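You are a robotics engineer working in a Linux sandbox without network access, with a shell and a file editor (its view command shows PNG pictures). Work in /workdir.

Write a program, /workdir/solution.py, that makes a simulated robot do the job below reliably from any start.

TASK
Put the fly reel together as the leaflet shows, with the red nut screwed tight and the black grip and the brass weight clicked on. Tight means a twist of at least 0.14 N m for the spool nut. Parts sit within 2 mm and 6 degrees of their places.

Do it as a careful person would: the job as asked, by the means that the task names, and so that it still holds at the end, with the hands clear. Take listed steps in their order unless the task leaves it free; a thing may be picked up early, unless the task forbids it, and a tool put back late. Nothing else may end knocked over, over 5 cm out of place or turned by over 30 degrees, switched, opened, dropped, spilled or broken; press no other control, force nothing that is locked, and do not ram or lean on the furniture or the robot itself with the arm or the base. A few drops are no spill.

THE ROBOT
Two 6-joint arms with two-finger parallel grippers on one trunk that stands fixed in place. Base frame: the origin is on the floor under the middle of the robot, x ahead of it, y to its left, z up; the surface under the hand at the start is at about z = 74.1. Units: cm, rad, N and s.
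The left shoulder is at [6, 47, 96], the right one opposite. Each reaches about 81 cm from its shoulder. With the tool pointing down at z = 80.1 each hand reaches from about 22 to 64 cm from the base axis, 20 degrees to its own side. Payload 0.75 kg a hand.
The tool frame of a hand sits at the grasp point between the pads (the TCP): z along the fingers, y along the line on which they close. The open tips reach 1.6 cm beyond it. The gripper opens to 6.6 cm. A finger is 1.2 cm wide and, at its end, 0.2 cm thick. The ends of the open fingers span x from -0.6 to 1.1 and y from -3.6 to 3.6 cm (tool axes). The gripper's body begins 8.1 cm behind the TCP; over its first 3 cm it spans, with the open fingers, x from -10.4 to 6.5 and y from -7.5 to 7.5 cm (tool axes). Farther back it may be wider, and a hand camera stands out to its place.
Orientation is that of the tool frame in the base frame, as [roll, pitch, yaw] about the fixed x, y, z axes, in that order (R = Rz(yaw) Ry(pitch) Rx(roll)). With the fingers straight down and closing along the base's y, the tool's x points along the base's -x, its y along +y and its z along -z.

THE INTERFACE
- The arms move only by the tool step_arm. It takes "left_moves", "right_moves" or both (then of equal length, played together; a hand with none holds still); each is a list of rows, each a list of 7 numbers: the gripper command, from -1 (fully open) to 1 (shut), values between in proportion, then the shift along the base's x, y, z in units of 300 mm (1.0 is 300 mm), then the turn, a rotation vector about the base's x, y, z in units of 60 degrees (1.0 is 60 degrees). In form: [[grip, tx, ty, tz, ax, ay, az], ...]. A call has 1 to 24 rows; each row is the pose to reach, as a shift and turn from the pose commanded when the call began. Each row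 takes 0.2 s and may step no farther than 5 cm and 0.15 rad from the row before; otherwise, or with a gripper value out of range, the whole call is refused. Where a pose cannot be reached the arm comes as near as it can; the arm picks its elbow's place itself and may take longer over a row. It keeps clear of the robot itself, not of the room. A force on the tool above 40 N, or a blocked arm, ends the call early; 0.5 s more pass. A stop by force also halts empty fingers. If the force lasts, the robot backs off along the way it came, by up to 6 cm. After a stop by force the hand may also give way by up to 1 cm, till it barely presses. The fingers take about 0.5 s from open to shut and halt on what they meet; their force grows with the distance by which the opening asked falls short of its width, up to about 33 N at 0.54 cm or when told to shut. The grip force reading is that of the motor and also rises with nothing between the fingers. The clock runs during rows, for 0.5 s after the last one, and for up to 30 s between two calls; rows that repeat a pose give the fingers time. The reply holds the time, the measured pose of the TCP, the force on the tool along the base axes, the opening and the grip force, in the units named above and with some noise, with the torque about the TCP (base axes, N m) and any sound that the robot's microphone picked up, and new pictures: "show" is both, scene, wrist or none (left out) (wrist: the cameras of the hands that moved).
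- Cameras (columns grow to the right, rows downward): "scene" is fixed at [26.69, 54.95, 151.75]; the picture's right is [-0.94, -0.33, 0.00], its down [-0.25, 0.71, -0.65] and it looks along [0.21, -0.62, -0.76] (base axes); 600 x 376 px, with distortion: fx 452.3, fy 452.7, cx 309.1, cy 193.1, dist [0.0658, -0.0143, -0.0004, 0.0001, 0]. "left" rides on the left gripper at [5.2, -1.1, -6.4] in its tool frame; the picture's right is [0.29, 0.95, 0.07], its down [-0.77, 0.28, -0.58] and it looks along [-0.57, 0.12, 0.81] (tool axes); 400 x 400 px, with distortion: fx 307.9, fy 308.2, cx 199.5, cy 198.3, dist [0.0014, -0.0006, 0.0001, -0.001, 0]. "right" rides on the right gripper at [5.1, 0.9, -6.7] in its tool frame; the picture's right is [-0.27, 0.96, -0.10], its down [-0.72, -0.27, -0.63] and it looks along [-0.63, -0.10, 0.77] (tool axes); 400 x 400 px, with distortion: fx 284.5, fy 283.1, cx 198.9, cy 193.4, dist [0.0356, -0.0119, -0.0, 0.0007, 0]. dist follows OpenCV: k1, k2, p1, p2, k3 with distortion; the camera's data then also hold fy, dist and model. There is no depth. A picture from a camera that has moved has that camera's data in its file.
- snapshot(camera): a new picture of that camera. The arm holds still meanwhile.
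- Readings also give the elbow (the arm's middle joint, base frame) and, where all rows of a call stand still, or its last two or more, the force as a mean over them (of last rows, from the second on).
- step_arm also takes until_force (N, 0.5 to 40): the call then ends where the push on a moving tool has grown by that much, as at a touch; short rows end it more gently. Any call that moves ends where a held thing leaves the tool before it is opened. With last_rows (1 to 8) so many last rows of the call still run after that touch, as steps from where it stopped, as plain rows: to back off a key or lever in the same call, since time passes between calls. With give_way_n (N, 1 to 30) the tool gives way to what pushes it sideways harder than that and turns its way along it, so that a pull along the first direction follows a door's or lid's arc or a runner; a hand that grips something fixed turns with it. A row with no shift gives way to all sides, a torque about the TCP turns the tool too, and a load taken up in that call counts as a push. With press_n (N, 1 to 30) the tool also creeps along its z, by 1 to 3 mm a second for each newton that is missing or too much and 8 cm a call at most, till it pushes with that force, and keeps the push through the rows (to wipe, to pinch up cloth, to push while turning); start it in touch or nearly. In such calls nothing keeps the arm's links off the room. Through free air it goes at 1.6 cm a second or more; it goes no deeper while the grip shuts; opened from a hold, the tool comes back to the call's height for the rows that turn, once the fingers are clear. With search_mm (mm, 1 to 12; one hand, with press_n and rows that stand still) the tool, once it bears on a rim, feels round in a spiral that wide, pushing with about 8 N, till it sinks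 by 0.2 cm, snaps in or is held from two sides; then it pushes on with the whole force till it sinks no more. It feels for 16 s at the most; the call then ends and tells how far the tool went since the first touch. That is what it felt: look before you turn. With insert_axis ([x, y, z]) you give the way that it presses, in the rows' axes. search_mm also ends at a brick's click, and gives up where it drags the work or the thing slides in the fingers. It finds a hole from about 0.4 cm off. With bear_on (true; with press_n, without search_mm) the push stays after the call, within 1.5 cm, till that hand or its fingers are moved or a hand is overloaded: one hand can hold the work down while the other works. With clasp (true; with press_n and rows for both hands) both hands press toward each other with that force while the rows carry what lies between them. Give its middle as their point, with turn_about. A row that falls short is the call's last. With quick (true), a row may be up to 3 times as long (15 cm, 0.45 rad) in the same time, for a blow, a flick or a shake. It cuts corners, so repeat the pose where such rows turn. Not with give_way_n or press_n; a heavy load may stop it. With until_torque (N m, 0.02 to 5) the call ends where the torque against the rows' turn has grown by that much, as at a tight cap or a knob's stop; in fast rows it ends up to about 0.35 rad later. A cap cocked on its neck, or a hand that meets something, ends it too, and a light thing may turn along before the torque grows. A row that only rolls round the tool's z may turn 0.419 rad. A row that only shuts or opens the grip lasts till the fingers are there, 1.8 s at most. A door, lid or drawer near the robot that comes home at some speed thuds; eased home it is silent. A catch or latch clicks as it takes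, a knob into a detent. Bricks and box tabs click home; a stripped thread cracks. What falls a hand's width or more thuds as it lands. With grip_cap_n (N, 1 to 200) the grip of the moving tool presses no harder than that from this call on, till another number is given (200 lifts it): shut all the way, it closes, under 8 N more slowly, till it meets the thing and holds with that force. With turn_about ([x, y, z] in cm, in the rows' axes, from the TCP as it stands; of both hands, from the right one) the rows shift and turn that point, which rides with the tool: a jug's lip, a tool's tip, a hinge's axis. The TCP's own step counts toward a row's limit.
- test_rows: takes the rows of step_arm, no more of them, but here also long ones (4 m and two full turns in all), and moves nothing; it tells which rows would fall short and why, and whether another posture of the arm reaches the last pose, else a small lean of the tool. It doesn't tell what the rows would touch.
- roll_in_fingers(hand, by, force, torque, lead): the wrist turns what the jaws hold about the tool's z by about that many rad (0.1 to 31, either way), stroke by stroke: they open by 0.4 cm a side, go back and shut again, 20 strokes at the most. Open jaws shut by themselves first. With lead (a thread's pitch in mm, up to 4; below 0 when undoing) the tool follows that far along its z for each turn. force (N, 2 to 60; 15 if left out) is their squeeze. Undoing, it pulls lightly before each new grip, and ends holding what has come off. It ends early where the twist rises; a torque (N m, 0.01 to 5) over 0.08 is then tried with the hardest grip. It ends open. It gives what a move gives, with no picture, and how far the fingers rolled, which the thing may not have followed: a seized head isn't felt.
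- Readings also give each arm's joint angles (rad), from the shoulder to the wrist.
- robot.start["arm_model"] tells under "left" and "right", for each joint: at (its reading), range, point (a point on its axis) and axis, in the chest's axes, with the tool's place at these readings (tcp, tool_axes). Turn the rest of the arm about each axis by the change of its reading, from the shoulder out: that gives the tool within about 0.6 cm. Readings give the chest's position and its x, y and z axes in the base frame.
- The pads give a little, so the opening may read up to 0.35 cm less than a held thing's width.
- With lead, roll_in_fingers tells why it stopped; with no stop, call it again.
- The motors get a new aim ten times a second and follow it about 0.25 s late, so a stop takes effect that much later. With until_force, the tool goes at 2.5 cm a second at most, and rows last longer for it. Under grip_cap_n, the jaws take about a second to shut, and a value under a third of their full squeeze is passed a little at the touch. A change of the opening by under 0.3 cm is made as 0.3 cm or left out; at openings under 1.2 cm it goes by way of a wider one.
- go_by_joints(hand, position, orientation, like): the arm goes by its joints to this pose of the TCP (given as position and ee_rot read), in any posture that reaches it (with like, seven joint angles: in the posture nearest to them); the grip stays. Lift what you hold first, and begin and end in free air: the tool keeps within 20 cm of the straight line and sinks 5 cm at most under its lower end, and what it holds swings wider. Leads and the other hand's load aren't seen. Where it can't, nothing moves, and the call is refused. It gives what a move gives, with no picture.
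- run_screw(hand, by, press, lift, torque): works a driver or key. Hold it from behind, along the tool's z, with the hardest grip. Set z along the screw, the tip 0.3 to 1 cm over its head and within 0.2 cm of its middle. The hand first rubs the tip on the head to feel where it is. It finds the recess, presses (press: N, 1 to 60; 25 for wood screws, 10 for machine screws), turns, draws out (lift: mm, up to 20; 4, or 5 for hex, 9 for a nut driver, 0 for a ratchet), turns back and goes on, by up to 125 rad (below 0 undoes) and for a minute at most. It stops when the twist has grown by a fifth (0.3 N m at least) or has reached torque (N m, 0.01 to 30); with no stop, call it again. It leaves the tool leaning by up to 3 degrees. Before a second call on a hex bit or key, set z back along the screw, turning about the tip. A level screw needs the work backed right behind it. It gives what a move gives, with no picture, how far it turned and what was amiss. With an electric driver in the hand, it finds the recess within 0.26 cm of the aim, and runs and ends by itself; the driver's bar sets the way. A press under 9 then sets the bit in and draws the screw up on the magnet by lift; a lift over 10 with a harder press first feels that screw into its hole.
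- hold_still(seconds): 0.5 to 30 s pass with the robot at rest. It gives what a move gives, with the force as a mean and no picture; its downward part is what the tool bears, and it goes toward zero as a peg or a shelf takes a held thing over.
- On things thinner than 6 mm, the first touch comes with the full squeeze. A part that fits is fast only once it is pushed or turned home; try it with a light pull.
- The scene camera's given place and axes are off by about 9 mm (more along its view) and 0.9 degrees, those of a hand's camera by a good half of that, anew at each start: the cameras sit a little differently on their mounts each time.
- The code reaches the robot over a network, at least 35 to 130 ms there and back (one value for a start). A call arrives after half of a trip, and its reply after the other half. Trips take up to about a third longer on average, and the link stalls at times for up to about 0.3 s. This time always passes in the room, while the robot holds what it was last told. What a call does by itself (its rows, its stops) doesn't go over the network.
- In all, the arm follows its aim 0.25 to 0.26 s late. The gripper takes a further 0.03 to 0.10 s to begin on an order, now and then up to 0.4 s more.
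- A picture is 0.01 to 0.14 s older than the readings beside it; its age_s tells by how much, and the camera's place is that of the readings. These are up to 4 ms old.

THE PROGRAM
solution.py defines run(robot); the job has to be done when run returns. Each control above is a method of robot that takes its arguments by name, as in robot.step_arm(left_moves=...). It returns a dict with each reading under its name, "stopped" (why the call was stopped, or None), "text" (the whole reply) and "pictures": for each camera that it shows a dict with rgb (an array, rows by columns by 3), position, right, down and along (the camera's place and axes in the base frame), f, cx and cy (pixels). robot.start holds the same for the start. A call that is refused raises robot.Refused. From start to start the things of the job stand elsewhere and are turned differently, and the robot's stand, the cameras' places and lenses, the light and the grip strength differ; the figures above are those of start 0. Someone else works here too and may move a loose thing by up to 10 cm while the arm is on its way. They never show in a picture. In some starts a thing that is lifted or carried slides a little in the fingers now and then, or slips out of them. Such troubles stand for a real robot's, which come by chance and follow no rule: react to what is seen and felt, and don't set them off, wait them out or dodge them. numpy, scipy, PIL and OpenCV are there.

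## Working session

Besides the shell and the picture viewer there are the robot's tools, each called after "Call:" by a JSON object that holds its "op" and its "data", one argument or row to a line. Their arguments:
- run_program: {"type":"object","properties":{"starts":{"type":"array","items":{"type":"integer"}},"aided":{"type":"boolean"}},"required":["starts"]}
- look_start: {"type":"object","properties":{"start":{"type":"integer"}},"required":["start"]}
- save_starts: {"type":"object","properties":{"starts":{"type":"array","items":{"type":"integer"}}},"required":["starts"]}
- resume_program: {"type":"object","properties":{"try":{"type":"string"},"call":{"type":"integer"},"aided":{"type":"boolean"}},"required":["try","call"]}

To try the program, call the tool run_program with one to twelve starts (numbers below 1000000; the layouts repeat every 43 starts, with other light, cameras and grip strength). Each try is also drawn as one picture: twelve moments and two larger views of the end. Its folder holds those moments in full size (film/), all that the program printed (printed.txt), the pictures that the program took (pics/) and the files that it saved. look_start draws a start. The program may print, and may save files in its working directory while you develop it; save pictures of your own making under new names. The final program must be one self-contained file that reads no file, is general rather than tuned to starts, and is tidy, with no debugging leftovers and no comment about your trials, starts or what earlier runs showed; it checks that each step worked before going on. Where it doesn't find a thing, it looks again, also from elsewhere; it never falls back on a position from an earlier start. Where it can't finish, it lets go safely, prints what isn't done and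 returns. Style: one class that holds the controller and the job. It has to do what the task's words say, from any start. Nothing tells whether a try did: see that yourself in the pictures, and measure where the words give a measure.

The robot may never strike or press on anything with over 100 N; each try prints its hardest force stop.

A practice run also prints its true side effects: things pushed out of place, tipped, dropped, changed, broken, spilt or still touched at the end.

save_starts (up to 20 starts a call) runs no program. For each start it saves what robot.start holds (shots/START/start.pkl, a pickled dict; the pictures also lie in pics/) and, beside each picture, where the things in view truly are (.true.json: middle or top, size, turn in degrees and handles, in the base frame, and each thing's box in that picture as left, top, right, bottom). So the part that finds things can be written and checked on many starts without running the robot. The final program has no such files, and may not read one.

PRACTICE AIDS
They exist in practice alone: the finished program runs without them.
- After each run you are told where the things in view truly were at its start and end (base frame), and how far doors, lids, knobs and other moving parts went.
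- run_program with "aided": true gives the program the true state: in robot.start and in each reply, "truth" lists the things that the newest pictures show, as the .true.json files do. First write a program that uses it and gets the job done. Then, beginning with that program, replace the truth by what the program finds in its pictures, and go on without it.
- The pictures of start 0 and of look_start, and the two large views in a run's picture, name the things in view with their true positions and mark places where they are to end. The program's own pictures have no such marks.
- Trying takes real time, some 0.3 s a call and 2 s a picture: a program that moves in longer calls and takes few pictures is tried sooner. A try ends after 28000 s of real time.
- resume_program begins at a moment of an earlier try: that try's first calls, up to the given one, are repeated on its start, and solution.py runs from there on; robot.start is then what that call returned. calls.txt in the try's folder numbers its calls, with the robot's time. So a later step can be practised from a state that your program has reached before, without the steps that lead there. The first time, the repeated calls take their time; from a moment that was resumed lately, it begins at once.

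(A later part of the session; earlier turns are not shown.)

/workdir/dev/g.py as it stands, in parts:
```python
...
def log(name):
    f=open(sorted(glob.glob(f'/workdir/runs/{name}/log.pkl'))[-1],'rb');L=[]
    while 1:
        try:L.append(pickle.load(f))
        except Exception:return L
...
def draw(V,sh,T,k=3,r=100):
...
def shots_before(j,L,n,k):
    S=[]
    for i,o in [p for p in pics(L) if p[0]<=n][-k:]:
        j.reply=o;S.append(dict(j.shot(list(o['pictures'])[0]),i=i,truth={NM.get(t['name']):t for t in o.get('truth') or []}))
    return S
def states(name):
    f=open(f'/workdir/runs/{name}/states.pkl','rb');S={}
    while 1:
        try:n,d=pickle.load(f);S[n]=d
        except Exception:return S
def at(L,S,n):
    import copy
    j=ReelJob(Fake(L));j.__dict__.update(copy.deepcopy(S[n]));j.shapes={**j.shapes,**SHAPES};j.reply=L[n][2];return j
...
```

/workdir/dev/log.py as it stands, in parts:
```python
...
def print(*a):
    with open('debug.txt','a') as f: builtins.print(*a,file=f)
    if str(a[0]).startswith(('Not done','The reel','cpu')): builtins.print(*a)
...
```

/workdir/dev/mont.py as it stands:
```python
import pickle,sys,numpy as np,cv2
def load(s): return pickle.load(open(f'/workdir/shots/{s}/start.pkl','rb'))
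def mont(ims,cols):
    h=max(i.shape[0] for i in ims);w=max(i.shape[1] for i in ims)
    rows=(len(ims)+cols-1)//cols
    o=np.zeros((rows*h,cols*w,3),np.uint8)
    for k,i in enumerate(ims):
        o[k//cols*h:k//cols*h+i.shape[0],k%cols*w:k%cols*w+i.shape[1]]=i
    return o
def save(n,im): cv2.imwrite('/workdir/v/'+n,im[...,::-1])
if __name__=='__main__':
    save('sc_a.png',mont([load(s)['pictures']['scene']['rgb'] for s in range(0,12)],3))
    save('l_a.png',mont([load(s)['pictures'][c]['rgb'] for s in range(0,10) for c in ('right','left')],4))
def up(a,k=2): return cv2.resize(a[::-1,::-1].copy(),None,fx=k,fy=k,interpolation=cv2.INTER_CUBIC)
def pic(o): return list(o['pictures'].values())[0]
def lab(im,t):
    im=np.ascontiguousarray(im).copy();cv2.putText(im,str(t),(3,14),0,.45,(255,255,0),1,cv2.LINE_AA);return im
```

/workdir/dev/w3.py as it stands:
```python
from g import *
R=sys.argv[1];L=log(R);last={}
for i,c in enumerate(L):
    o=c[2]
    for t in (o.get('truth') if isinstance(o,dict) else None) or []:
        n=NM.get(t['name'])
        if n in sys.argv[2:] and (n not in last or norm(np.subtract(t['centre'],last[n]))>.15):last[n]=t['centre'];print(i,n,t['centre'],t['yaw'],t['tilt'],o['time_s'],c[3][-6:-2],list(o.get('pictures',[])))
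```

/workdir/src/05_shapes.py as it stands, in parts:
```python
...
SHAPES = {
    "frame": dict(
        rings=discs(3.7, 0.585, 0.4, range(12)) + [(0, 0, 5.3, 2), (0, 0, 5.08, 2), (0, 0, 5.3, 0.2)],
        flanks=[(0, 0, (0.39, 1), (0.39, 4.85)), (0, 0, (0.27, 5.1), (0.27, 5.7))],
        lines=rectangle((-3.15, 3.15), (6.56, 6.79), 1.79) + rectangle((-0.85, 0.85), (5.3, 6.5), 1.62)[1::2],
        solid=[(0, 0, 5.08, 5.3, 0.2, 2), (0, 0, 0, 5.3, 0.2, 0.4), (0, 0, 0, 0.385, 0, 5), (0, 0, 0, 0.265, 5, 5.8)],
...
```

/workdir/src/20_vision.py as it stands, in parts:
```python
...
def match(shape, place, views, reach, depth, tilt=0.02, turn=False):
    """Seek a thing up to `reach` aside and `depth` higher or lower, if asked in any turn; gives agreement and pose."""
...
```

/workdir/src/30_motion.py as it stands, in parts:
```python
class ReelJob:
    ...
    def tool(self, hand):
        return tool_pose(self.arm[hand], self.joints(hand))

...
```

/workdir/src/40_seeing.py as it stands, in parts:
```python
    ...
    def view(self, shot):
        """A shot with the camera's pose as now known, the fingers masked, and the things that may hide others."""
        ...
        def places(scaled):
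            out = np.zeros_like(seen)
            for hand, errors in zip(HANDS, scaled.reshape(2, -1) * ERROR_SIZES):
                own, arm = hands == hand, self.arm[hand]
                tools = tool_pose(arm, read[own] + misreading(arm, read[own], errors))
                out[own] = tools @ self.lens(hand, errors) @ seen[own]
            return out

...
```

```bash
cd /workdir/dev; cat > i1.py <<'E'
from g import *
import re
M={}
for f in sorted(glob.glob('/workdir/runs/0[23]*/debug.txt')):
    R=f.split('/')[-2]
    if R<'027':continue
    new=False
    for l in open(f):
        if ' grasp ' in l:new=True
        m=re.match(r'(\d+) inspect (\w+) \[(.*?)\].*TRUE \w+ \[(.*?)\] tilt (\d+)/(\d+)',l)
        if m and new and norm(np.array(m[4].split(),float))<2:
            new=False;t=int(m[6]);t=min(t,180-t) if int(m[5])<45 else t
            M.setdefault(m[2],[]).append((abs(int(m[5])-t),max(map(float,m[3].split())),R,int(m[1]),int(m[5])))
for k,v in M.items():
    v.sort();print(k,len(v),np.bincount([x[0] for x in v]),'scores',np.percentile([x[1] for x in v],[0,5,25,50]),[x for x in v if x[0]>4])
L=log('035_start446');S=states('035_start446');ims=[]
for n in 491,495,549:
    n=max(k for k in S if k<=n);j=at(L,S,n);V=[j.view(s) for s in shots_before(j,L,n,1)]
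    ims+=draw(V,SHAPES['grip'],j.places['grip'] if 'grip' in j.places else j.tool('left')@j.held['left'][1],3,140)
save('s.png',mont(ims,3))
E
python i1.py; python w3.py 035_start446 grip | sed -n '/^49[0-5]/p'
```

```text
frame 40 [29 11] scores [0.73 0.75 0.8  0.82] []
washer 60 [38 22] scores [0.61 0.64 0.73 0.8 ] []
gear 54 [37 13  1  2  0  0  0  1] scores [0.43 0.56 0.66 0.76] [(7, 0.69, '033_start11', 271, 0)]
bearing 94 [72 21  0  0  0  0  0  0  0  0  0  0  0  0  0  0  0  0  0  0  0  0  0  0  0  0  0  0  0  0  0  0  0  0  0  0  0  0  0  0  0  0  0  0  0  0  0  0  0  0  0  0  0  0  0  0  0  0  0  0  0  0  0  0  0  0
  0  0  0  0  0  0  0  0  0  0  0  0  0  0  0  0  0  0  0  0  0  0  0  0  0  0  0  0  0  0  0  0  0  0  0  0  0  0  0  0  0  0  0  0  0  0  0  0  0  0  0  0  0  0  0  0  0  0  0  0  0  0  0  0  0  0
  0  0  0  0  0  0  0  0  0  0  0  0  0  0  0  0  0  0  0  0  0  0  0  0  0  0  0  0  0  0  0  0  0  0  0  0  0  0  0  0  0  0  0  0  0  1] scores [0.37 0.53 0.68 0.74] [(177, 0.6, '034_start4', 211, 180)]
spool 51 [39 12] scores [0.38 0.75 0.8  0.83] []
nut 78 [48 24  0  4  1  0  0  1] scores [0.4  0.44 0.47 0.51] [(7, 0.4, '033_start37', 291, 1)]
grip 140 [40 61 18  7  2  1  0  1  1  6  1  0  1  1] scores [0.08 0.29 0.6  0.68] [(5, 0.76, '029_start19', 439, 90), (7, 0.63, '030_start12', 504, 0), (8, 0.15, '035_start442', 496, 0), (9, 0.13, '035_start466', 56, 0), (9, 0.15, '034_start16', 563, 0), (9, 0.2, '030_start31', 470, 1), (9, 0.29, '035_start446', 549, 1), (9, 0.33, '035_start446', 495, 0), (9, 0.7, '030_start35', 482, 1), (10, 0.39, '031_start39', 564, 0), (12, 0.22, '034_start2', 774, 0), (13, 0.08, '031_start34', 57, 0)]
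weight 80 [36 38  2  3  0  0  0  1] scores [0.45 0.54 0.67 0.74] [(7, 0.63, '035_start462', 545, 0)]
494 grip [48.6, 27.5, 79.9] -143.0 8 1003.2 ['put_on', 'fetch', 'pick', 'line'] []
495 grip [36.6, 3.0, 84.3] -143.0 9 1006.5 ['fit', 'put_on', 'fetch', 'travel'] ['left']
```

View /workdir/v/s.png

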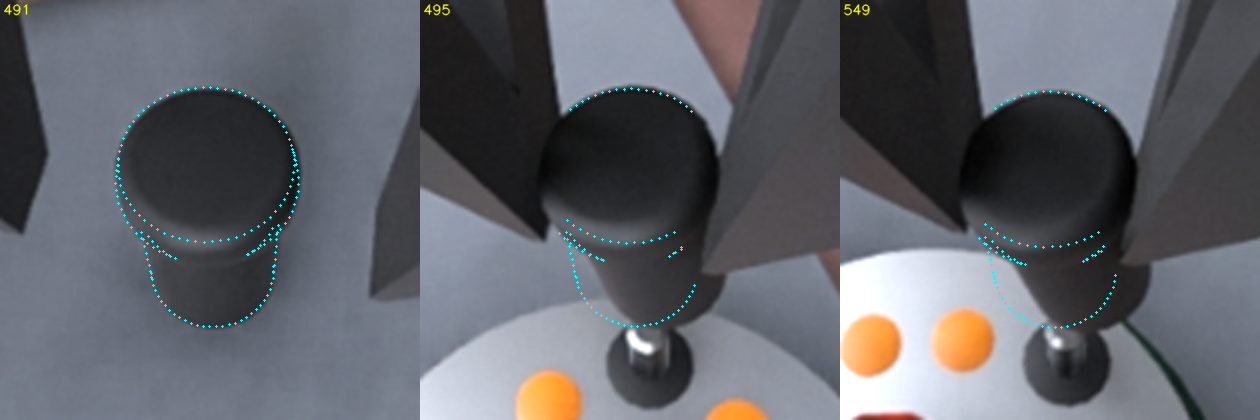

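```bash
cd /workdir && ls src dev && wc -l src/* && cat src/50_handling*
```

```text
dev:
a2.py
a3.py
a4.py
a5.py
a6.py
a7.py
a8.py
a9.py
b1.py
b2.py
c1.py
c10.py
c2.py
c3.py
c4.py
c5.py
c6.py
c7.py
c8.py
c9.py
d1.py
d2.py
d3.py
d4.py
d5.py
dims.py
drop.py
drop2.py
e.py
e2.py
e3.py
e4.py
e5.py
e6.py
e6h.py
e7.py
e8.py
e9.py
f1.py
f2.py
f3.py
f4.py
f5.py
f6.py
fing.py
g.py
g0.py
h1.py
i0.py
i1.py
k.py
l1.py
log.py
m.py
m0.py
m1.py
m2.py
mont.py
n1.py
n2.py
n3.py
p1.py
p2.py
par.sh
q1.py
q2.py
q3.py
q4.py
r1.py
r2.py
r3.py
r4.py
r5.py
replay.py
res.py
s1.py
s2.py
sb.sh
scans.pkl
show.py
show2.py
st.py
st2.py
sub.py
t1.py
vd.py
vis0.py
w1.py
w2.py
w3.py
w4.py
w5.py
w6.py

src:
00_head.py
05_shapes.py
10_geometry.py
20_vision.py
30_motion.py
40_seeing.py
50_handling.py
60_job.py
   25 src/00_head.py
   84 src/05_shapes.py
  209 src/10_geometry.py
  311 src/20_vision.py
  180 src/30_motion.py
  377 src/40_seeing.py
  358 src/50_handling.py
  153 src/60_job.py
 1697 total
    # ------------------------------------------------------------ planning

    def slack(self, name):
        """How much wider than a part the jaws open to take it; in the reel there is little room for that."""
        return 0.9 if name in PEGS and self.on_reel(name) else 2.0

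    def awkwardness(self, hand, tools, name, width, slack):
        """What it costs to take or leave a part at tool poses: little leeway, little room, much lean."""
        arm, costs = self.arm[hand], np.full(tools.shape[:-2], np.inf)
        free = np.min([leeway(arm, joint_angles(arm, at))
                       for at in (tools, tools @ shift(z=-6), shift(z=8) @ tools)], axis=0)
        slant = np.arccos(np.clip(-tools[..., 2, 2], -1, 1))
        good = (free > 0.06) & (slant < 0.85)
        gaps = np.minimum(*(self.room(hand, tools[good], width + more, but=("mat", name)) for more in (0, slack)))
        small = set(self.places) - {"trunk", "leaflet"} | {name}
        body = self.room(hand, np.array([tools[good], tools[good] @ shift(z=-6)]), width, but=small).min((0, -1))
        costs[good] = (4 * beyond(0.35, free[good]) + 1.5 * slant[good] + (beyond(1, gaps) ** 2).sum(-1)
                       + 30 * beyond(0.1, gaps.min(-1)) + beyond(1.5, body) ** 2 + 30 * beyond(0.3, body))
        return costs

    def plan(self, name, foot, tilt=0.0, leans=spread(0.77, 0.11), facing=None, hands=HANDS):
        """The cheapest way to bring a loose part onto a point with its axis at a tilt: cost, hand and two tool poses.

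        With no tilt, a part that lies on its side is taken by its ends and stays on its side.
        """
        shape, place, plans = SHAPES[name], self.places[name], []
        axis, circle = place[:3, 2], np.arange(-12, 12) * np.pi / 12
        if tilt is None:
            yaw, lean = grid(heading(axis) + circle[np.abs(np.cos(circle)) < 0.3], leans).T
            tilt, swing, hold = np.pi / 2, 0, middle(shape, place)
        else:
            yaw, lean = grid(heading(axis) + np.array([0, np.pi]) if lying(place) else circle, leans).T
            swing = tilt - np.arctan2(axis[0] * np.cos(yaw) + axis[1] * np.sin(yaw), axis[2])
            hold = point(place, z=shape["hold"] if axis[2] > -0.7 else shape["height"] - shape["hold"])
        takes = pose(hand_turn(yaw, lean + swing), hold) @ inv(PINCH)
        grasps = (inv(takes) @ place)[:, None]
        width = span(shape, grasps[0, 0])
        spins = circle + (0 if facing is None else facing - heading(place[:, 0]))
        leaves = pose(hand_turn(yaw[:, None] + spins, lean[:, None]), foot + (0, 0, half_height(shape, np.cos(tilt))))
        leaves = leaves @ pose(np.eye(3), -middle(shape, grasps))
        askew = np.abs(grasps[..., 1, 2]) * norm(grasps[..., ::2, 2], axis=-1)
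        costs = 0.05 * np.abs(wrap(spins)) + (facing is not None) * np.abs(circle) ** 0.5 + 12 * askew
        if shape["height"] < 1:  # pinched askew, a disc flips on edge
            costs += 100 * beyond(askew, 0.1)
        if name == "spool":
            costs += 2 * grasps[..., 1, 0] ** 4
        if abs(np.sin(tilt)) > 0.5:  # left on its side, it has to be easy to stand up next
            head = heading((leaves @ grasps)[..., 2])
            onward = pose([hand_turn(head, -np.pi / 4), hand_turn(head + np.pi, np.pi / 4)], point(leaves @ PINCH))
            costs += np.min([self.awkwardness(hand, onward @ inv(PINCH), name, shape["width"], 2) for hand in HANDS],
                            axis=(0, 1), initial=30)
        for hand in hands:
            total = costs + self.jittered(self.awkwardness(hand, takes, name, width, self.slack(name)))[:, None]
            rows = np.isfinite(total[:, 0])
            total[rows] += self.awkwardness(hand, leaves[rows], name, width, 1.3)
            take, leave = np.unravel_index(total.argmin(), total.shape)
            plans.append((total[take, leave], hand, takes[take], leaves[take, leave]))
        return min(plans, key=lambda plan: plan[0])

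    def upright_hand(self, name, spot, opening):
        """The handiest hand and tool pose to pinch a part at a point from straight above."""
        tools = pose(hand_turn(spread(3, 0.25), 0), spot) @ inv(PINCH)
        costs = np.array([self.awkwardness(hand, tools, name, opening, 1)
                          + 0.3 * norm(np.nan_to_num(joint_angles(self.arm[hand], tools)) - self.joints(hand), axis=1)
                          for hand in HANDS])
        side, best = np.unravel_index(self.jittered(costs).argmin(), costs.shape)
        return HANDS[side], tools[best]

    def free_spots(self, name, start):
        """Points on the mat for a thing that is now at the start, with their costs; the start itself comes last."""
        spots = np.vstack([carry(self.places["mat"], grid(spread(11, 1), spread(25, 1), [0])), start])
        radius, reaches = SHAPES[name]["radius"], self.reaches(spots)
        if name == "frame":
            remote = beyond(reaches.min(0), 52) + 0.2 * np.clip(reaches.max(0) - 55, 0, 15)
        else:
            remote = beyond(reaches[HANDS.index(self.reel_hand()[0])], 53)
        gaps = self.gaps(spots + (0, 0, 0.15), but=("mat", name)) - radius
        costs = (remote + beyond(29, spots[:, 0]) + beyond(4, gaps) ** 2 + 30 * beyond(2.2, gaps)
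                 + beyond(3 + radius / 2, self.inside_mat(spots)) ** 2 + 0.05 * norm(spots - start, axis=1))
        return spots, costs

    def plan_move(self, name):
        """A way to set a loose thing down where it is easier to reach, and nearer to upright."""
        place, plans = self.places[name], []
        spots, costs = self.free_spots(name, point(place))
        facing = heading(place[:, 0]) if name == "frame" else None
        tilts = [0] if place[2, 2] > 0.7 else [0, np.pi / 2, -np.pi / 2, None if lying(place) else np.pi]
        for hand, reach in zip(HANDS, self.reaches(spots)):
            left = (costs + 0.2 * beyond(reach, 55) + beyond(reach, 66))[:-1]
            for _ in range(3 + len(tilts) if reach[-1] < 80 else 0):
                best = left.argmin()
                for tilt in tilts:
                    cost, *way = self.plan(name, spots[best], tilt, facing=facing, hands=[hand])
                    plans.append((cost + costs[best] + (8 if tilt is None else 4 * abs(tilt)), *way))
                left[norm(spots[:-1] - spots[best], axis=1) < 4] = np.inf
        return min(plans, key=lambda plan: plan[0], default=(np.inf, None, None, None))

    # ------------------------------------------------------------ handling

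    def grasp(self, hand, name):
        """Shut the jaws on a part, which centres it and squares it between them."""
        shape, width = SHAPES[name], self.set_jaws(hand, 0)
        grasp = inv(self.tool(hand)) @ self.places[name]
        DEBUG('grasp', name, width, self.reply[hand + "_gripper_force"])
        if abs(width - span(shape, grasp)) > 0.35:
            raise RuntimeError(f"the fingers missed the {name}")
        axis, centre = grasp[:3, 2], middle(shape, grasp)
        squared = axis * ((0, 1, 0) if abs(axis[1]) > 0.7 else (1, 0, 1))
        self.held[hand] = name, shift(y=-centre[1]) @ aligned(grasp, axis, squared, centre)
        del self.places[name]

    def pick(self, hand, name, tool):
        """Close in on a loose part along the fingers, measuring it on the way, and lift it."""
        self.jaws[hand] = span(SHAPES[name], inv(tool) @ self.places[name]) + 2
        self.travel(hand, tool @ shift(z=-6), "wrist")
        shots = []
        for back in 2.5, 0:
            shots.append(self.shot(hand))
            tool = shift(*self.track(name, shots)) @ tool
            self.line(hand, tool @ shift(z=-back), show="wrist")
        tool = shift(*self.track(name, [shots[-1], self.shot(hand)], 0.3)) @ tool
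        for _ in range(2):
            if norm(point(tool - self.tool(hand))) > 0.13:
                self.line(hand, tool)
        DEBUG('pick', point(self.tool(hand) - tool))
        if norm(point(tool - self.tool(hand))) > 0.45:
            raise RuntimeError(f"something keeps the fingers from the {name}")
        self.grasp(hand, name)
        self.line(hand, shift(z=4) @ self.tool(hand), 1.0)

    def inspect(self, hand):
        """Measure in the last picture how the held part sits in the fingers, where it may have slid."""
        (name, grasp), tool = self.held[hand], self.tool(hand)
        if not self.holds(hand):
            raise RuntimeError(f"the {name} has slipped")
        shape, known, axes = SHAPES[name], tool @ grasp, tool[:3, :3] @ about(1, -0.6)  # z along the line of sight
        views = suited([self.view(self.shot(hand))], shape, known)
        aside, down = np.outer(spread(0.8, 0.04), axes[:, 0]), grid([0], [0], np.arange(-1, -0.34, 0.05))
        anyhow = grid(spread(0.9, 0.05), [0], spread(0.8, 0.08)) @ tool[:3, :3].T
        doubt, fits = (0.2, 0.03, 0.02 + 0.03 * shape["radius"], 0.01, 0.012, 0.01), []
        for rarity, offsets in (0, np.zeros((1, 3))), (0.1, aside), (0.1, down), (0.3 / shape["radius"], anyhow):
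            start = slide(shape, known, views, offsets)[1]
            score, place = slide(shape, refine(shape, start, views, doubt, axes), views)
            fits.append((score - rarity, place))
        score, place = best_of(fits)
        DEBUG('inspect', name, [f[0] for f in fits], point(inv(tool) @ place - grasp), np.degrees((inv(tool) @ place - grasp)[:3, 2]), check=(name, place))
        if score > SEEN:
            self.held[hand] = name, inv(tool) @ place

    def holding_at(self, hand, goal):
        """The nearest tool pose that has the held part's foot and axis on those of a pose."""
        tool, grasp = self.tool(hand), self.held[hand][1]
        part = tool @ grasp
        return shift(*point(goal - part)) @ aligned(tool, part[:3, 2], goal[:3, 2], point(part))

    def withdraw(self, hand):
        """Draw the fingers back the way they point."""
        self.line(hand, self.tool(hand) @ shift(z=-6), 1.0)

    def release(self, hand):
        """Ease off and open the jaws just enough to leave the held part where it is."""
        name, grasp = self.held.pop(hand)
        self.line(hand, self.tool(hand))
        self.places[name] = self.tool(hand) @ grasp
        self.set_jaws(hand, span(SHAPES[name], grasp) + 1.3)

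    def set_down(self, hand, tool):
        """Carry the held part to a tool pose on the table and leave it there."""
        self.travel(hand, shift(z=4) @ tool, "wrist")
        name, planned = self.held[hand]
        self.inspect(hand)
        if (tool @ planned)[2, 2] > 0.7:
            tool = self.holding_at(hand, shift(*point(tool @ planned)))
        self.line(hand, shift(z=0.8) @ tool)
        for _ in range(2):  # a touch that comes early may be the joints' friction
            if self.lower(hand, shift(z=-1.2) @ tool, 0.22) < 1.4:
                break
        self.release(hand)
        self.withdraw(hand)

    def put_aside(self, hand):
        """Set the held part down on a free spot nearby, turned as it is."""
        name, grasp = self.held[hand]
        self.line(hand, shift(z=beyond(self.level + 8, point(self.tool(hand) @ grasp)[2])) @ self.tool(hand))
        foot = underside(SHAPES[name], self.tool(hand) @ grasp)
        spots, costs = self.free_spots(name, np.r_[foot[:2], self.level])
        tools = pose(np.eye(3), spots - foot) @ self.tool(hand)
        costs += self.awkwardness(hand, tools, name, span(SHAPES[name], grasp), 1.3)
        self.set_down(hand, tools[self.jittered(costs).argmin()])

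    def holds(self, hand):
        """Whether the jaws still stand about as wide as the part that they took."""
        if hand not in self.held:
            return False
        name, grasp = self.held[hand]
        return abs(self.reply[hand + "_grip_width"] - span(SHAPES[name], grasp)) < 0.5

    def on_peg(self, hand):
        """Whether the held part has its peg in it."""
        name, grasp = self.held[hand]
        if name == "frame":
            return False
        off = point(inv(self.seat(name)) @ self.tool(hand) @ grasp)
        return norm(off[:2]) < 0.5 and off[2] < PEGS[name][2] - PEGS[name][3] + 0.1

    def move(self, name):
        cost, hand, take, leave = self.plan_move(name)
        DEBUG('move', name, cost, hand, point(take), take[:3, 2], point(leave), leave[:3, 2])
        if cost > 60:
            raise RuntimeError(f"no hand can get at the {name}")
        self.pick(hand, name, take)
        self.set_down(hand, leave)

    def fetch(self, name):
        """Bring a loose part to just above its peg, by way of the mat if need be; gives the hand that holds it."""
        (base, _, tip, home), radius = PEGS[name], SHAPES[name]["radius"]
        leans = spread(0.66, 0.11) if radius > 1.5 else [0]
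        facing = heading(self.places["frame"][:, 0]) if name == "spool" else None
        for moves in range(5):
            self.locate(name)
            cost, hand, take, leave = self.plan(name, point(self.seat(name, 0.5)), 0, leans, facing)
            DEBUG('plan', name, cost, hand, point(take), take[:3, 2], point(leave), leave[:3, 2])
            tipped = not moves and radius < 1.5 and not self.even(point(self.places[name]), radius + 0.6)
            if cost < 12 + 10 * moves and not tipped:
                break
            self.move(name)
        else:
            raise RuntimeError(f"no hand can bring the {name} to its place")
        above = shift(z=tip - home + 2.5) @ leave
        if name == "spool":  # once in the hand, it hides the frame from the camera
            self.travel(hand, above, "wrist")
            self.track(base, [self.shot(hand)])
        self.pick(hand, name, take)
        self.travel(hand, above, "wrist")
        return hand

    def line_up(self, hand):
        """From the last picture and a nearer one, centre the held part just above the tip of its peg."""
        name = self.held[hand][0]
        base, _, tip, home = PEGS[name]
        for gap, show in (0.9, "wrist"), (0.35, "none"):
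            self.inspect(hand)
            if name != "spool":
                self.track(base, [self.shot(hand)])
            self.line(hand, self.holding_at(hand, self.seat(name, tip - home + gap)), show=show)

    def caught(self, hand):
        """Whether a light pull on the held part takes the reel along."""
        base = PEGS[self.held[hand][0]][0]
        self.line(hand, self.tool(hand), show="wrist")
        self.track(base, [self.shot(hand)], turn=base == "spool")
        start, places = self.tool(hand), dict(self.places)
        try:
            self.line(hand, shift(z=0.9) @ start, show="wrist")
            self.note(base, shift(*point(self.tool(hand) - start) / 2) @ places[base])
            return self.track(base, [self.shot(hand)])[2] > -0.05
        finally:
            self.places = places
            self.line(hand, start, 0.2)

    def thread(self, hand):
        """Slide the held part down its peg as far as it goes freely, circling a little where it catches."""
        name = self.held[hand][0]
        length = PEGS[name][2] - PEGS[name][3] - SLID[name]
        for _ in range(2):
            self.line_up(hand)
            goal = self.holding_at(hand, self.seat(name, SLID[name]))
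            for radius in 0.12, 0.2, 0.28, 0:
                height = self.lower(hand, goal, 0.3)
                if not height:
                    return
                if radius:
                    self.circle(hand, shift(z=height - 0.2) @ goal, radius, sink=0.2)
            if height < length / 5 or self.snapped or name == "bearing" and self.caught(hand):
                return
            self.line(hand, shift(z=length + 2) @ goal, show="wrist")
        raise RuntimeError(f"the {name} does not go onto its peg")

    def push_home(self, name, height):
        """Press on top of a part that is on its peg, with the fingertips astride the spindle or shut."""
        opening = 0 if name in CLICK_ON else 1.1
        top = point(self.seat(name, SHAPES[name]["height"]))
        hand, tool = self.upright_hand(name, top + (0, 0, TIPS - PINCH[2, 3]), opening)
        self.jaws[hand] = 2.5 * opening
        self.travel(hand, shift(z=height + 5) @ tool)
        self.line(hand, shift(z=height + 1) @ tool, show="wrist")
        self.track(PEGS[name][0], [self.shot(hand)])
        tool = shift(*point(self.seat(name, SHAPES[name]["height"])) - top) @ tool
        self.line(hand, shift(z=height + 0.5) @ tool)
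        self.set_jaws(hand, opening)
        self.lower(hand, shift(z=-0.3) @ tool, 0.25)
        self.press(hand, name, tool, 31 + 4 * bool(self.setbacks) if name in PUSH_FITS else 11)
        self.line(hand, shift(z=0.4) @ self.tool(hand))
        self.set_jaws(hand, 2.5 * opening)
        self.withdraw(hand)

    def twist(self, hand, angle, push=0.0, show="none"):
        """Turn the hand clockwise about the spindle; gives the torque against that."""
        angles = np.linspace(0, -angle, int(abs(angle) / 0.14) + 2)[1:]
        tool, axis = self.tool(hand), point(self.seat("nut"))
        if hand in self.held:
            tool = self.holding_at(hand, shift(*axis[:2], point(tool @ self.held[hand][1])[2]))
        path = joint_angles(self.arm[hand], turned(tool, about(2, angles), axis))
        self.follow(hand, path, push, 2 * bool(push), show)
        DEBUG('twist', angle, self.joints(hand)[5], point(self.tool(hand)), self.reply[hand + "_contact_force"], self.reply[hand + "_moment"])
        return self.reply[hand + "_moment"][2]

    def stroke(self, hand):
        """Turn the held nut as far as the wrist goes; gives the number of steps after which it stuck fast, or zero."""
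        self.twist(hand, 0, 7)
        for step in range(1, 12):
            torques = [self.twist(hand, 0.55 if step > 1 else 0.3, 7)]
            for push in (6, 6, 6, 9, 9, 9) if torques[0] > 0.14 else ():
                torques.append(self.twist(hand, 0.04, push))
                if sorted(torques)[-2] > TIGHT + 0.07 * (len(torques) < 7):
                    return step
            if self.joints(hand)[5] > 2.1:
                break
        return 0

    def start_nut(self, hand):
        """Set the held nut on the spindle's end and turn it until the thread has taken it."""
        for _ in range(4):
            self.twist(hand, -2.6 - self.joints(hand)[5], show="wrist")
            self.line_up(hand)
            self.lower(hand, self.holding_at(hand, self.seat("nut")), 0.2)
            self.stroke(hand)
            if self.caught(hand):
                return
            self.line(hand, shift(z=2) @ self.tool(hand))
        raise RuntimeError("the thread does not take the nut")

    def tighten(self, height):
        """Run the nut down its thread, stroke by stroke, until it is tight.

        A side load can make it bind on the way, so it counts as tight only if it sticks fast in a fresh grip, too.
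        """
        hand, ahead = self.reel_hand()
        tool = pose(hand_turn(ahead + 2.6, 0), point(self.seat("nut", height + 1.5))) @ inv(PINCH)
        self.jaws[hand] = 4.2
        self.travel(hand, shift(z=4) @ tool)
        self.line(hand, tool)
        stuck = [0]
        for _ in range(15):
            self.twist(hand, -2.6 - self.joints(hand)[5], show="wrist")
            self.track("spool", [self.shot(hand)], turn=True)
            height = np.clip(point(inv(self.seat("nut")) @ self.places["nut"])[2], 0, 0.6)
            self.places["nut"] = shift(*point(self.seat("nut", height)))
            yaw = heading(-self.tool(hand)[:, 0])
            self.line(hand, pose(hand_turn(yaw, 0), point(self.places["nut"], z=SHAPES["nut"]["hold"])) @ inv(PINCH))
            self.grasp(hand, "nut")
            stuck.append(self.stroke(hand))
            self.release(hand)
            if stuck[-2] and stuck[-1] in (1, 2):
                return self.withdraw(hand)
            self.line(hand, shift(z=0.5) @ self.tool(hand))
        raise RuntimeError("the nut does not come tight")
```

```bash
cd /workdir && cat src/60_job*
```

```text
    # ------------------------------------------------------------ the job

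    def survey(self):
        """Calibrate cameras and arms, and find everything on the table."""
        shots = self.scan()
        for hand in HANDS:
            self.fit_mount(hand, [shot for shot in shots if shot["hand"] == hand])
        guess = self.places["frame"] = greenest([self.view(shot) for shot in shots], self.level)
        self.sightings, self.misfit = [], 0.0
        for shot in shots:
            if trace(self.view(shot), SHAPES["frame"], guess)[3] > 0.6:
                self.sight(shot)
        for hand in HANDS[::-1]:
            visited = []
            for _ in range(8):
                vantages = self.vantages(hand, point(self.places["frame"]), 22)
                apart = [norm((vantages["q"] - q) * (1, 1, 0.7, 1, 1, 0.4), axis=1)
                         for q in [self.joints(hand), *visited]]
                self.sight(self.look_from(hand, vantages, 0.25 * apart[0] - np.min(apart, axis=0) * bool(visited)))
                visited.append(self.joints(hand))
        if len(self.sightings) < 8:
            raise RuntimeError("the frame was not seen well enough")
        self.review()
        self.take_stock(self.scan() if self.sightings[-1]["stay"] else shots)
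        self.review()
        DEBUG('survey', self.misfit, len(self.sightings), check=("frame", self.places["frame"]))

    def secure_grip(self):
        """Take the grip away from the mat's edge, where a jolt could set it rolling off the table."""
        place = self.places.get("grip")
        if place is not None and -0.7 < self.inside_mat(middle(SHAPES["grip"], place))[0] < 1.5:
            self.locate("grip")
            self.move("grip")

    def place_frame(self):
        """Move the frame to where both hands reach it well, unless it is there already."""
        costs = self.free_spots("frame", point(self.places["frame"]))[1]
        DEBUG('station', costs[-1], costs.min())
        if costs[-1] > costs.min() + 1.5 + self.setbacks:
            self.move("frame")
            self.find_reel()

    def put_on(self, name):
        """Take a loose part and leave it on its peg."""
        hand, self.snapped = self.fetch(name), False
        if name == "nut":
            self.start_nut(hand)
        else:
            self.thread(hand)
        if name in PUSH_FITS:
            self.press(hand, name, self.holding_at(hand, self.seat(name, beyond(SLID[name], 0.6))), 19)
        self.release(hand)
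        self.withdraw(hand)

    def fit(self, name):
        """Bring a part home on its peg, and see that it is."""
        height = self.gauge(name) if self.on_reel(name) or name not in self.places else None
        if height is None:
            if not self.built:
                self.place_frame()
            self.put_on(name)
            height = self.gauge(name)
        if height is None:
            raise RuntimeError(f"the {name} is not on its peg")
        if name == "nut":
            self.tighten(height)
            height = self.gauge(name)
        elif height > HOME or name in PUSH_FITS and not self.snapped:
            self.push_home(name, height)
            height = self.gauge(name)
        if height is None or height > (0.08 + 0.04 * self.setbacks if name == "nut" else HOME):
            raise RuntimeError(f"the {name} is not home")
        if name in CLICK_ON and not self.snapped and self.setbacks < 2:
            raise RuntimeError(f"the {name} was not heard to click on")
        self.built.append(name)
        self.snapped = False

    def true_up(self):
        """Turn the spool by its hub until grip and weight stand to the frame's foot as the leaflet shows."""
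        shape = SHAPES["spool"]
        for _ in range(4):
            self.find_foot()
            spool = self.places["spool"]
            angle = np.clip(wrap(heading(spool[:, 0]) - heading(self.places["frame"][:, 0])), -2, 2)
            DEBUG('true_up', np.degrees(angle))
            if abs(angle) < 0.035 + 0.02 * self.setbacks:
                return
            hand, ahead = self.reel_hand()
            yaw = min(heading(spool[:, 0]) + np.array([0, np.pi]), key=lambda yaw: abs(wrap(yaw - angle / 2 - ahead)))
            tool = pose(hand_turn(yaw, 0), point(spool, z=shape["hold"] + 0.1)) @ inv(PINCH)
            self.jaws[hand] = shape["width"] + 2
            self.travel(hand, shift(z=6) @ tool)
            self.line(hand, shift(z=2.5) @ tool, show="wrist")
            self.line(hand, shift(*self.track("spool", [self.shot(hand)])) @ tool)
            if abs(self.set_jaws(hand, 0) - shape["width"]) < 0.2:
                self.twist(hand, angle, 3)
            self.set_jaws(hand, shape["width"] + 2)
            self.withdraw(hand)
        raise RuntimeError("the spool does not stay as it is turned")

    def let_go(self):
        """Leave whatever a hand holds on its peg or on the table, and draw the hands back."""
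        for hand in HANDS:
            self.settle(hand)
            if self.holds(hand) and self.on_peg(hand):
                self.release(hand)
            elif self.holds(hand):
                self.put_aside(hand)
            elif hand in self.held:  # it has slipped out, and is sought below the hand first
                name, grasp = self.held.pop(hand)
                self.places[name] = shift(*point(self.tool(hand) @ grasp)[:2], self.level)
            if self.room(hand, self.tool(hand)).min() < 1.5 and self.tool(hand)[2, 3] < self.level + 9:
                self.set_jaws(hand, self.reply[hand + "_grip_width"] + 0.6)
                self.withdraw(hand)

    def park(self):
        self.let_go()
        for hand in HANDS:
            self.travel(hand, PARKED[hand])

    def attempt(self, step, *names):
        """Do a step, and after a setback tidy up and try again; tells whether it worked in the end."""
        for self.setbacks in range(6):
            try:
                if self.setbacks:
                    self.let_go()
                    if step not in (self.survey, self.park):
                        self.find_reel()
                step(*names)
                return True
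            except (RuntimeError, self.robot.Refused) as trouble:
                print(f"Setback: {trouble}.")
        return False

    def run(self):
        for hand in HANDS:
            self.settle(hand)
        if self.attempt(self.survey):
            self.attempt(self.secure_grip)
            for name in PEGS:
                DEBUG('=====', name, state=self)
                if not self.attempt(self.fit, name):
                    break
            else:
                DEBUG('=====', 'true_up', state=self)
                self.attempt(self.true_up)
        self.attempt(self.park)
        missing = [name for name in PEGS if name not in self.built]
        print("Not done: " + ", ".join(missing) if missing else "The reel is put together.")


def run(robot):
    ReelJob(robot).run()
```

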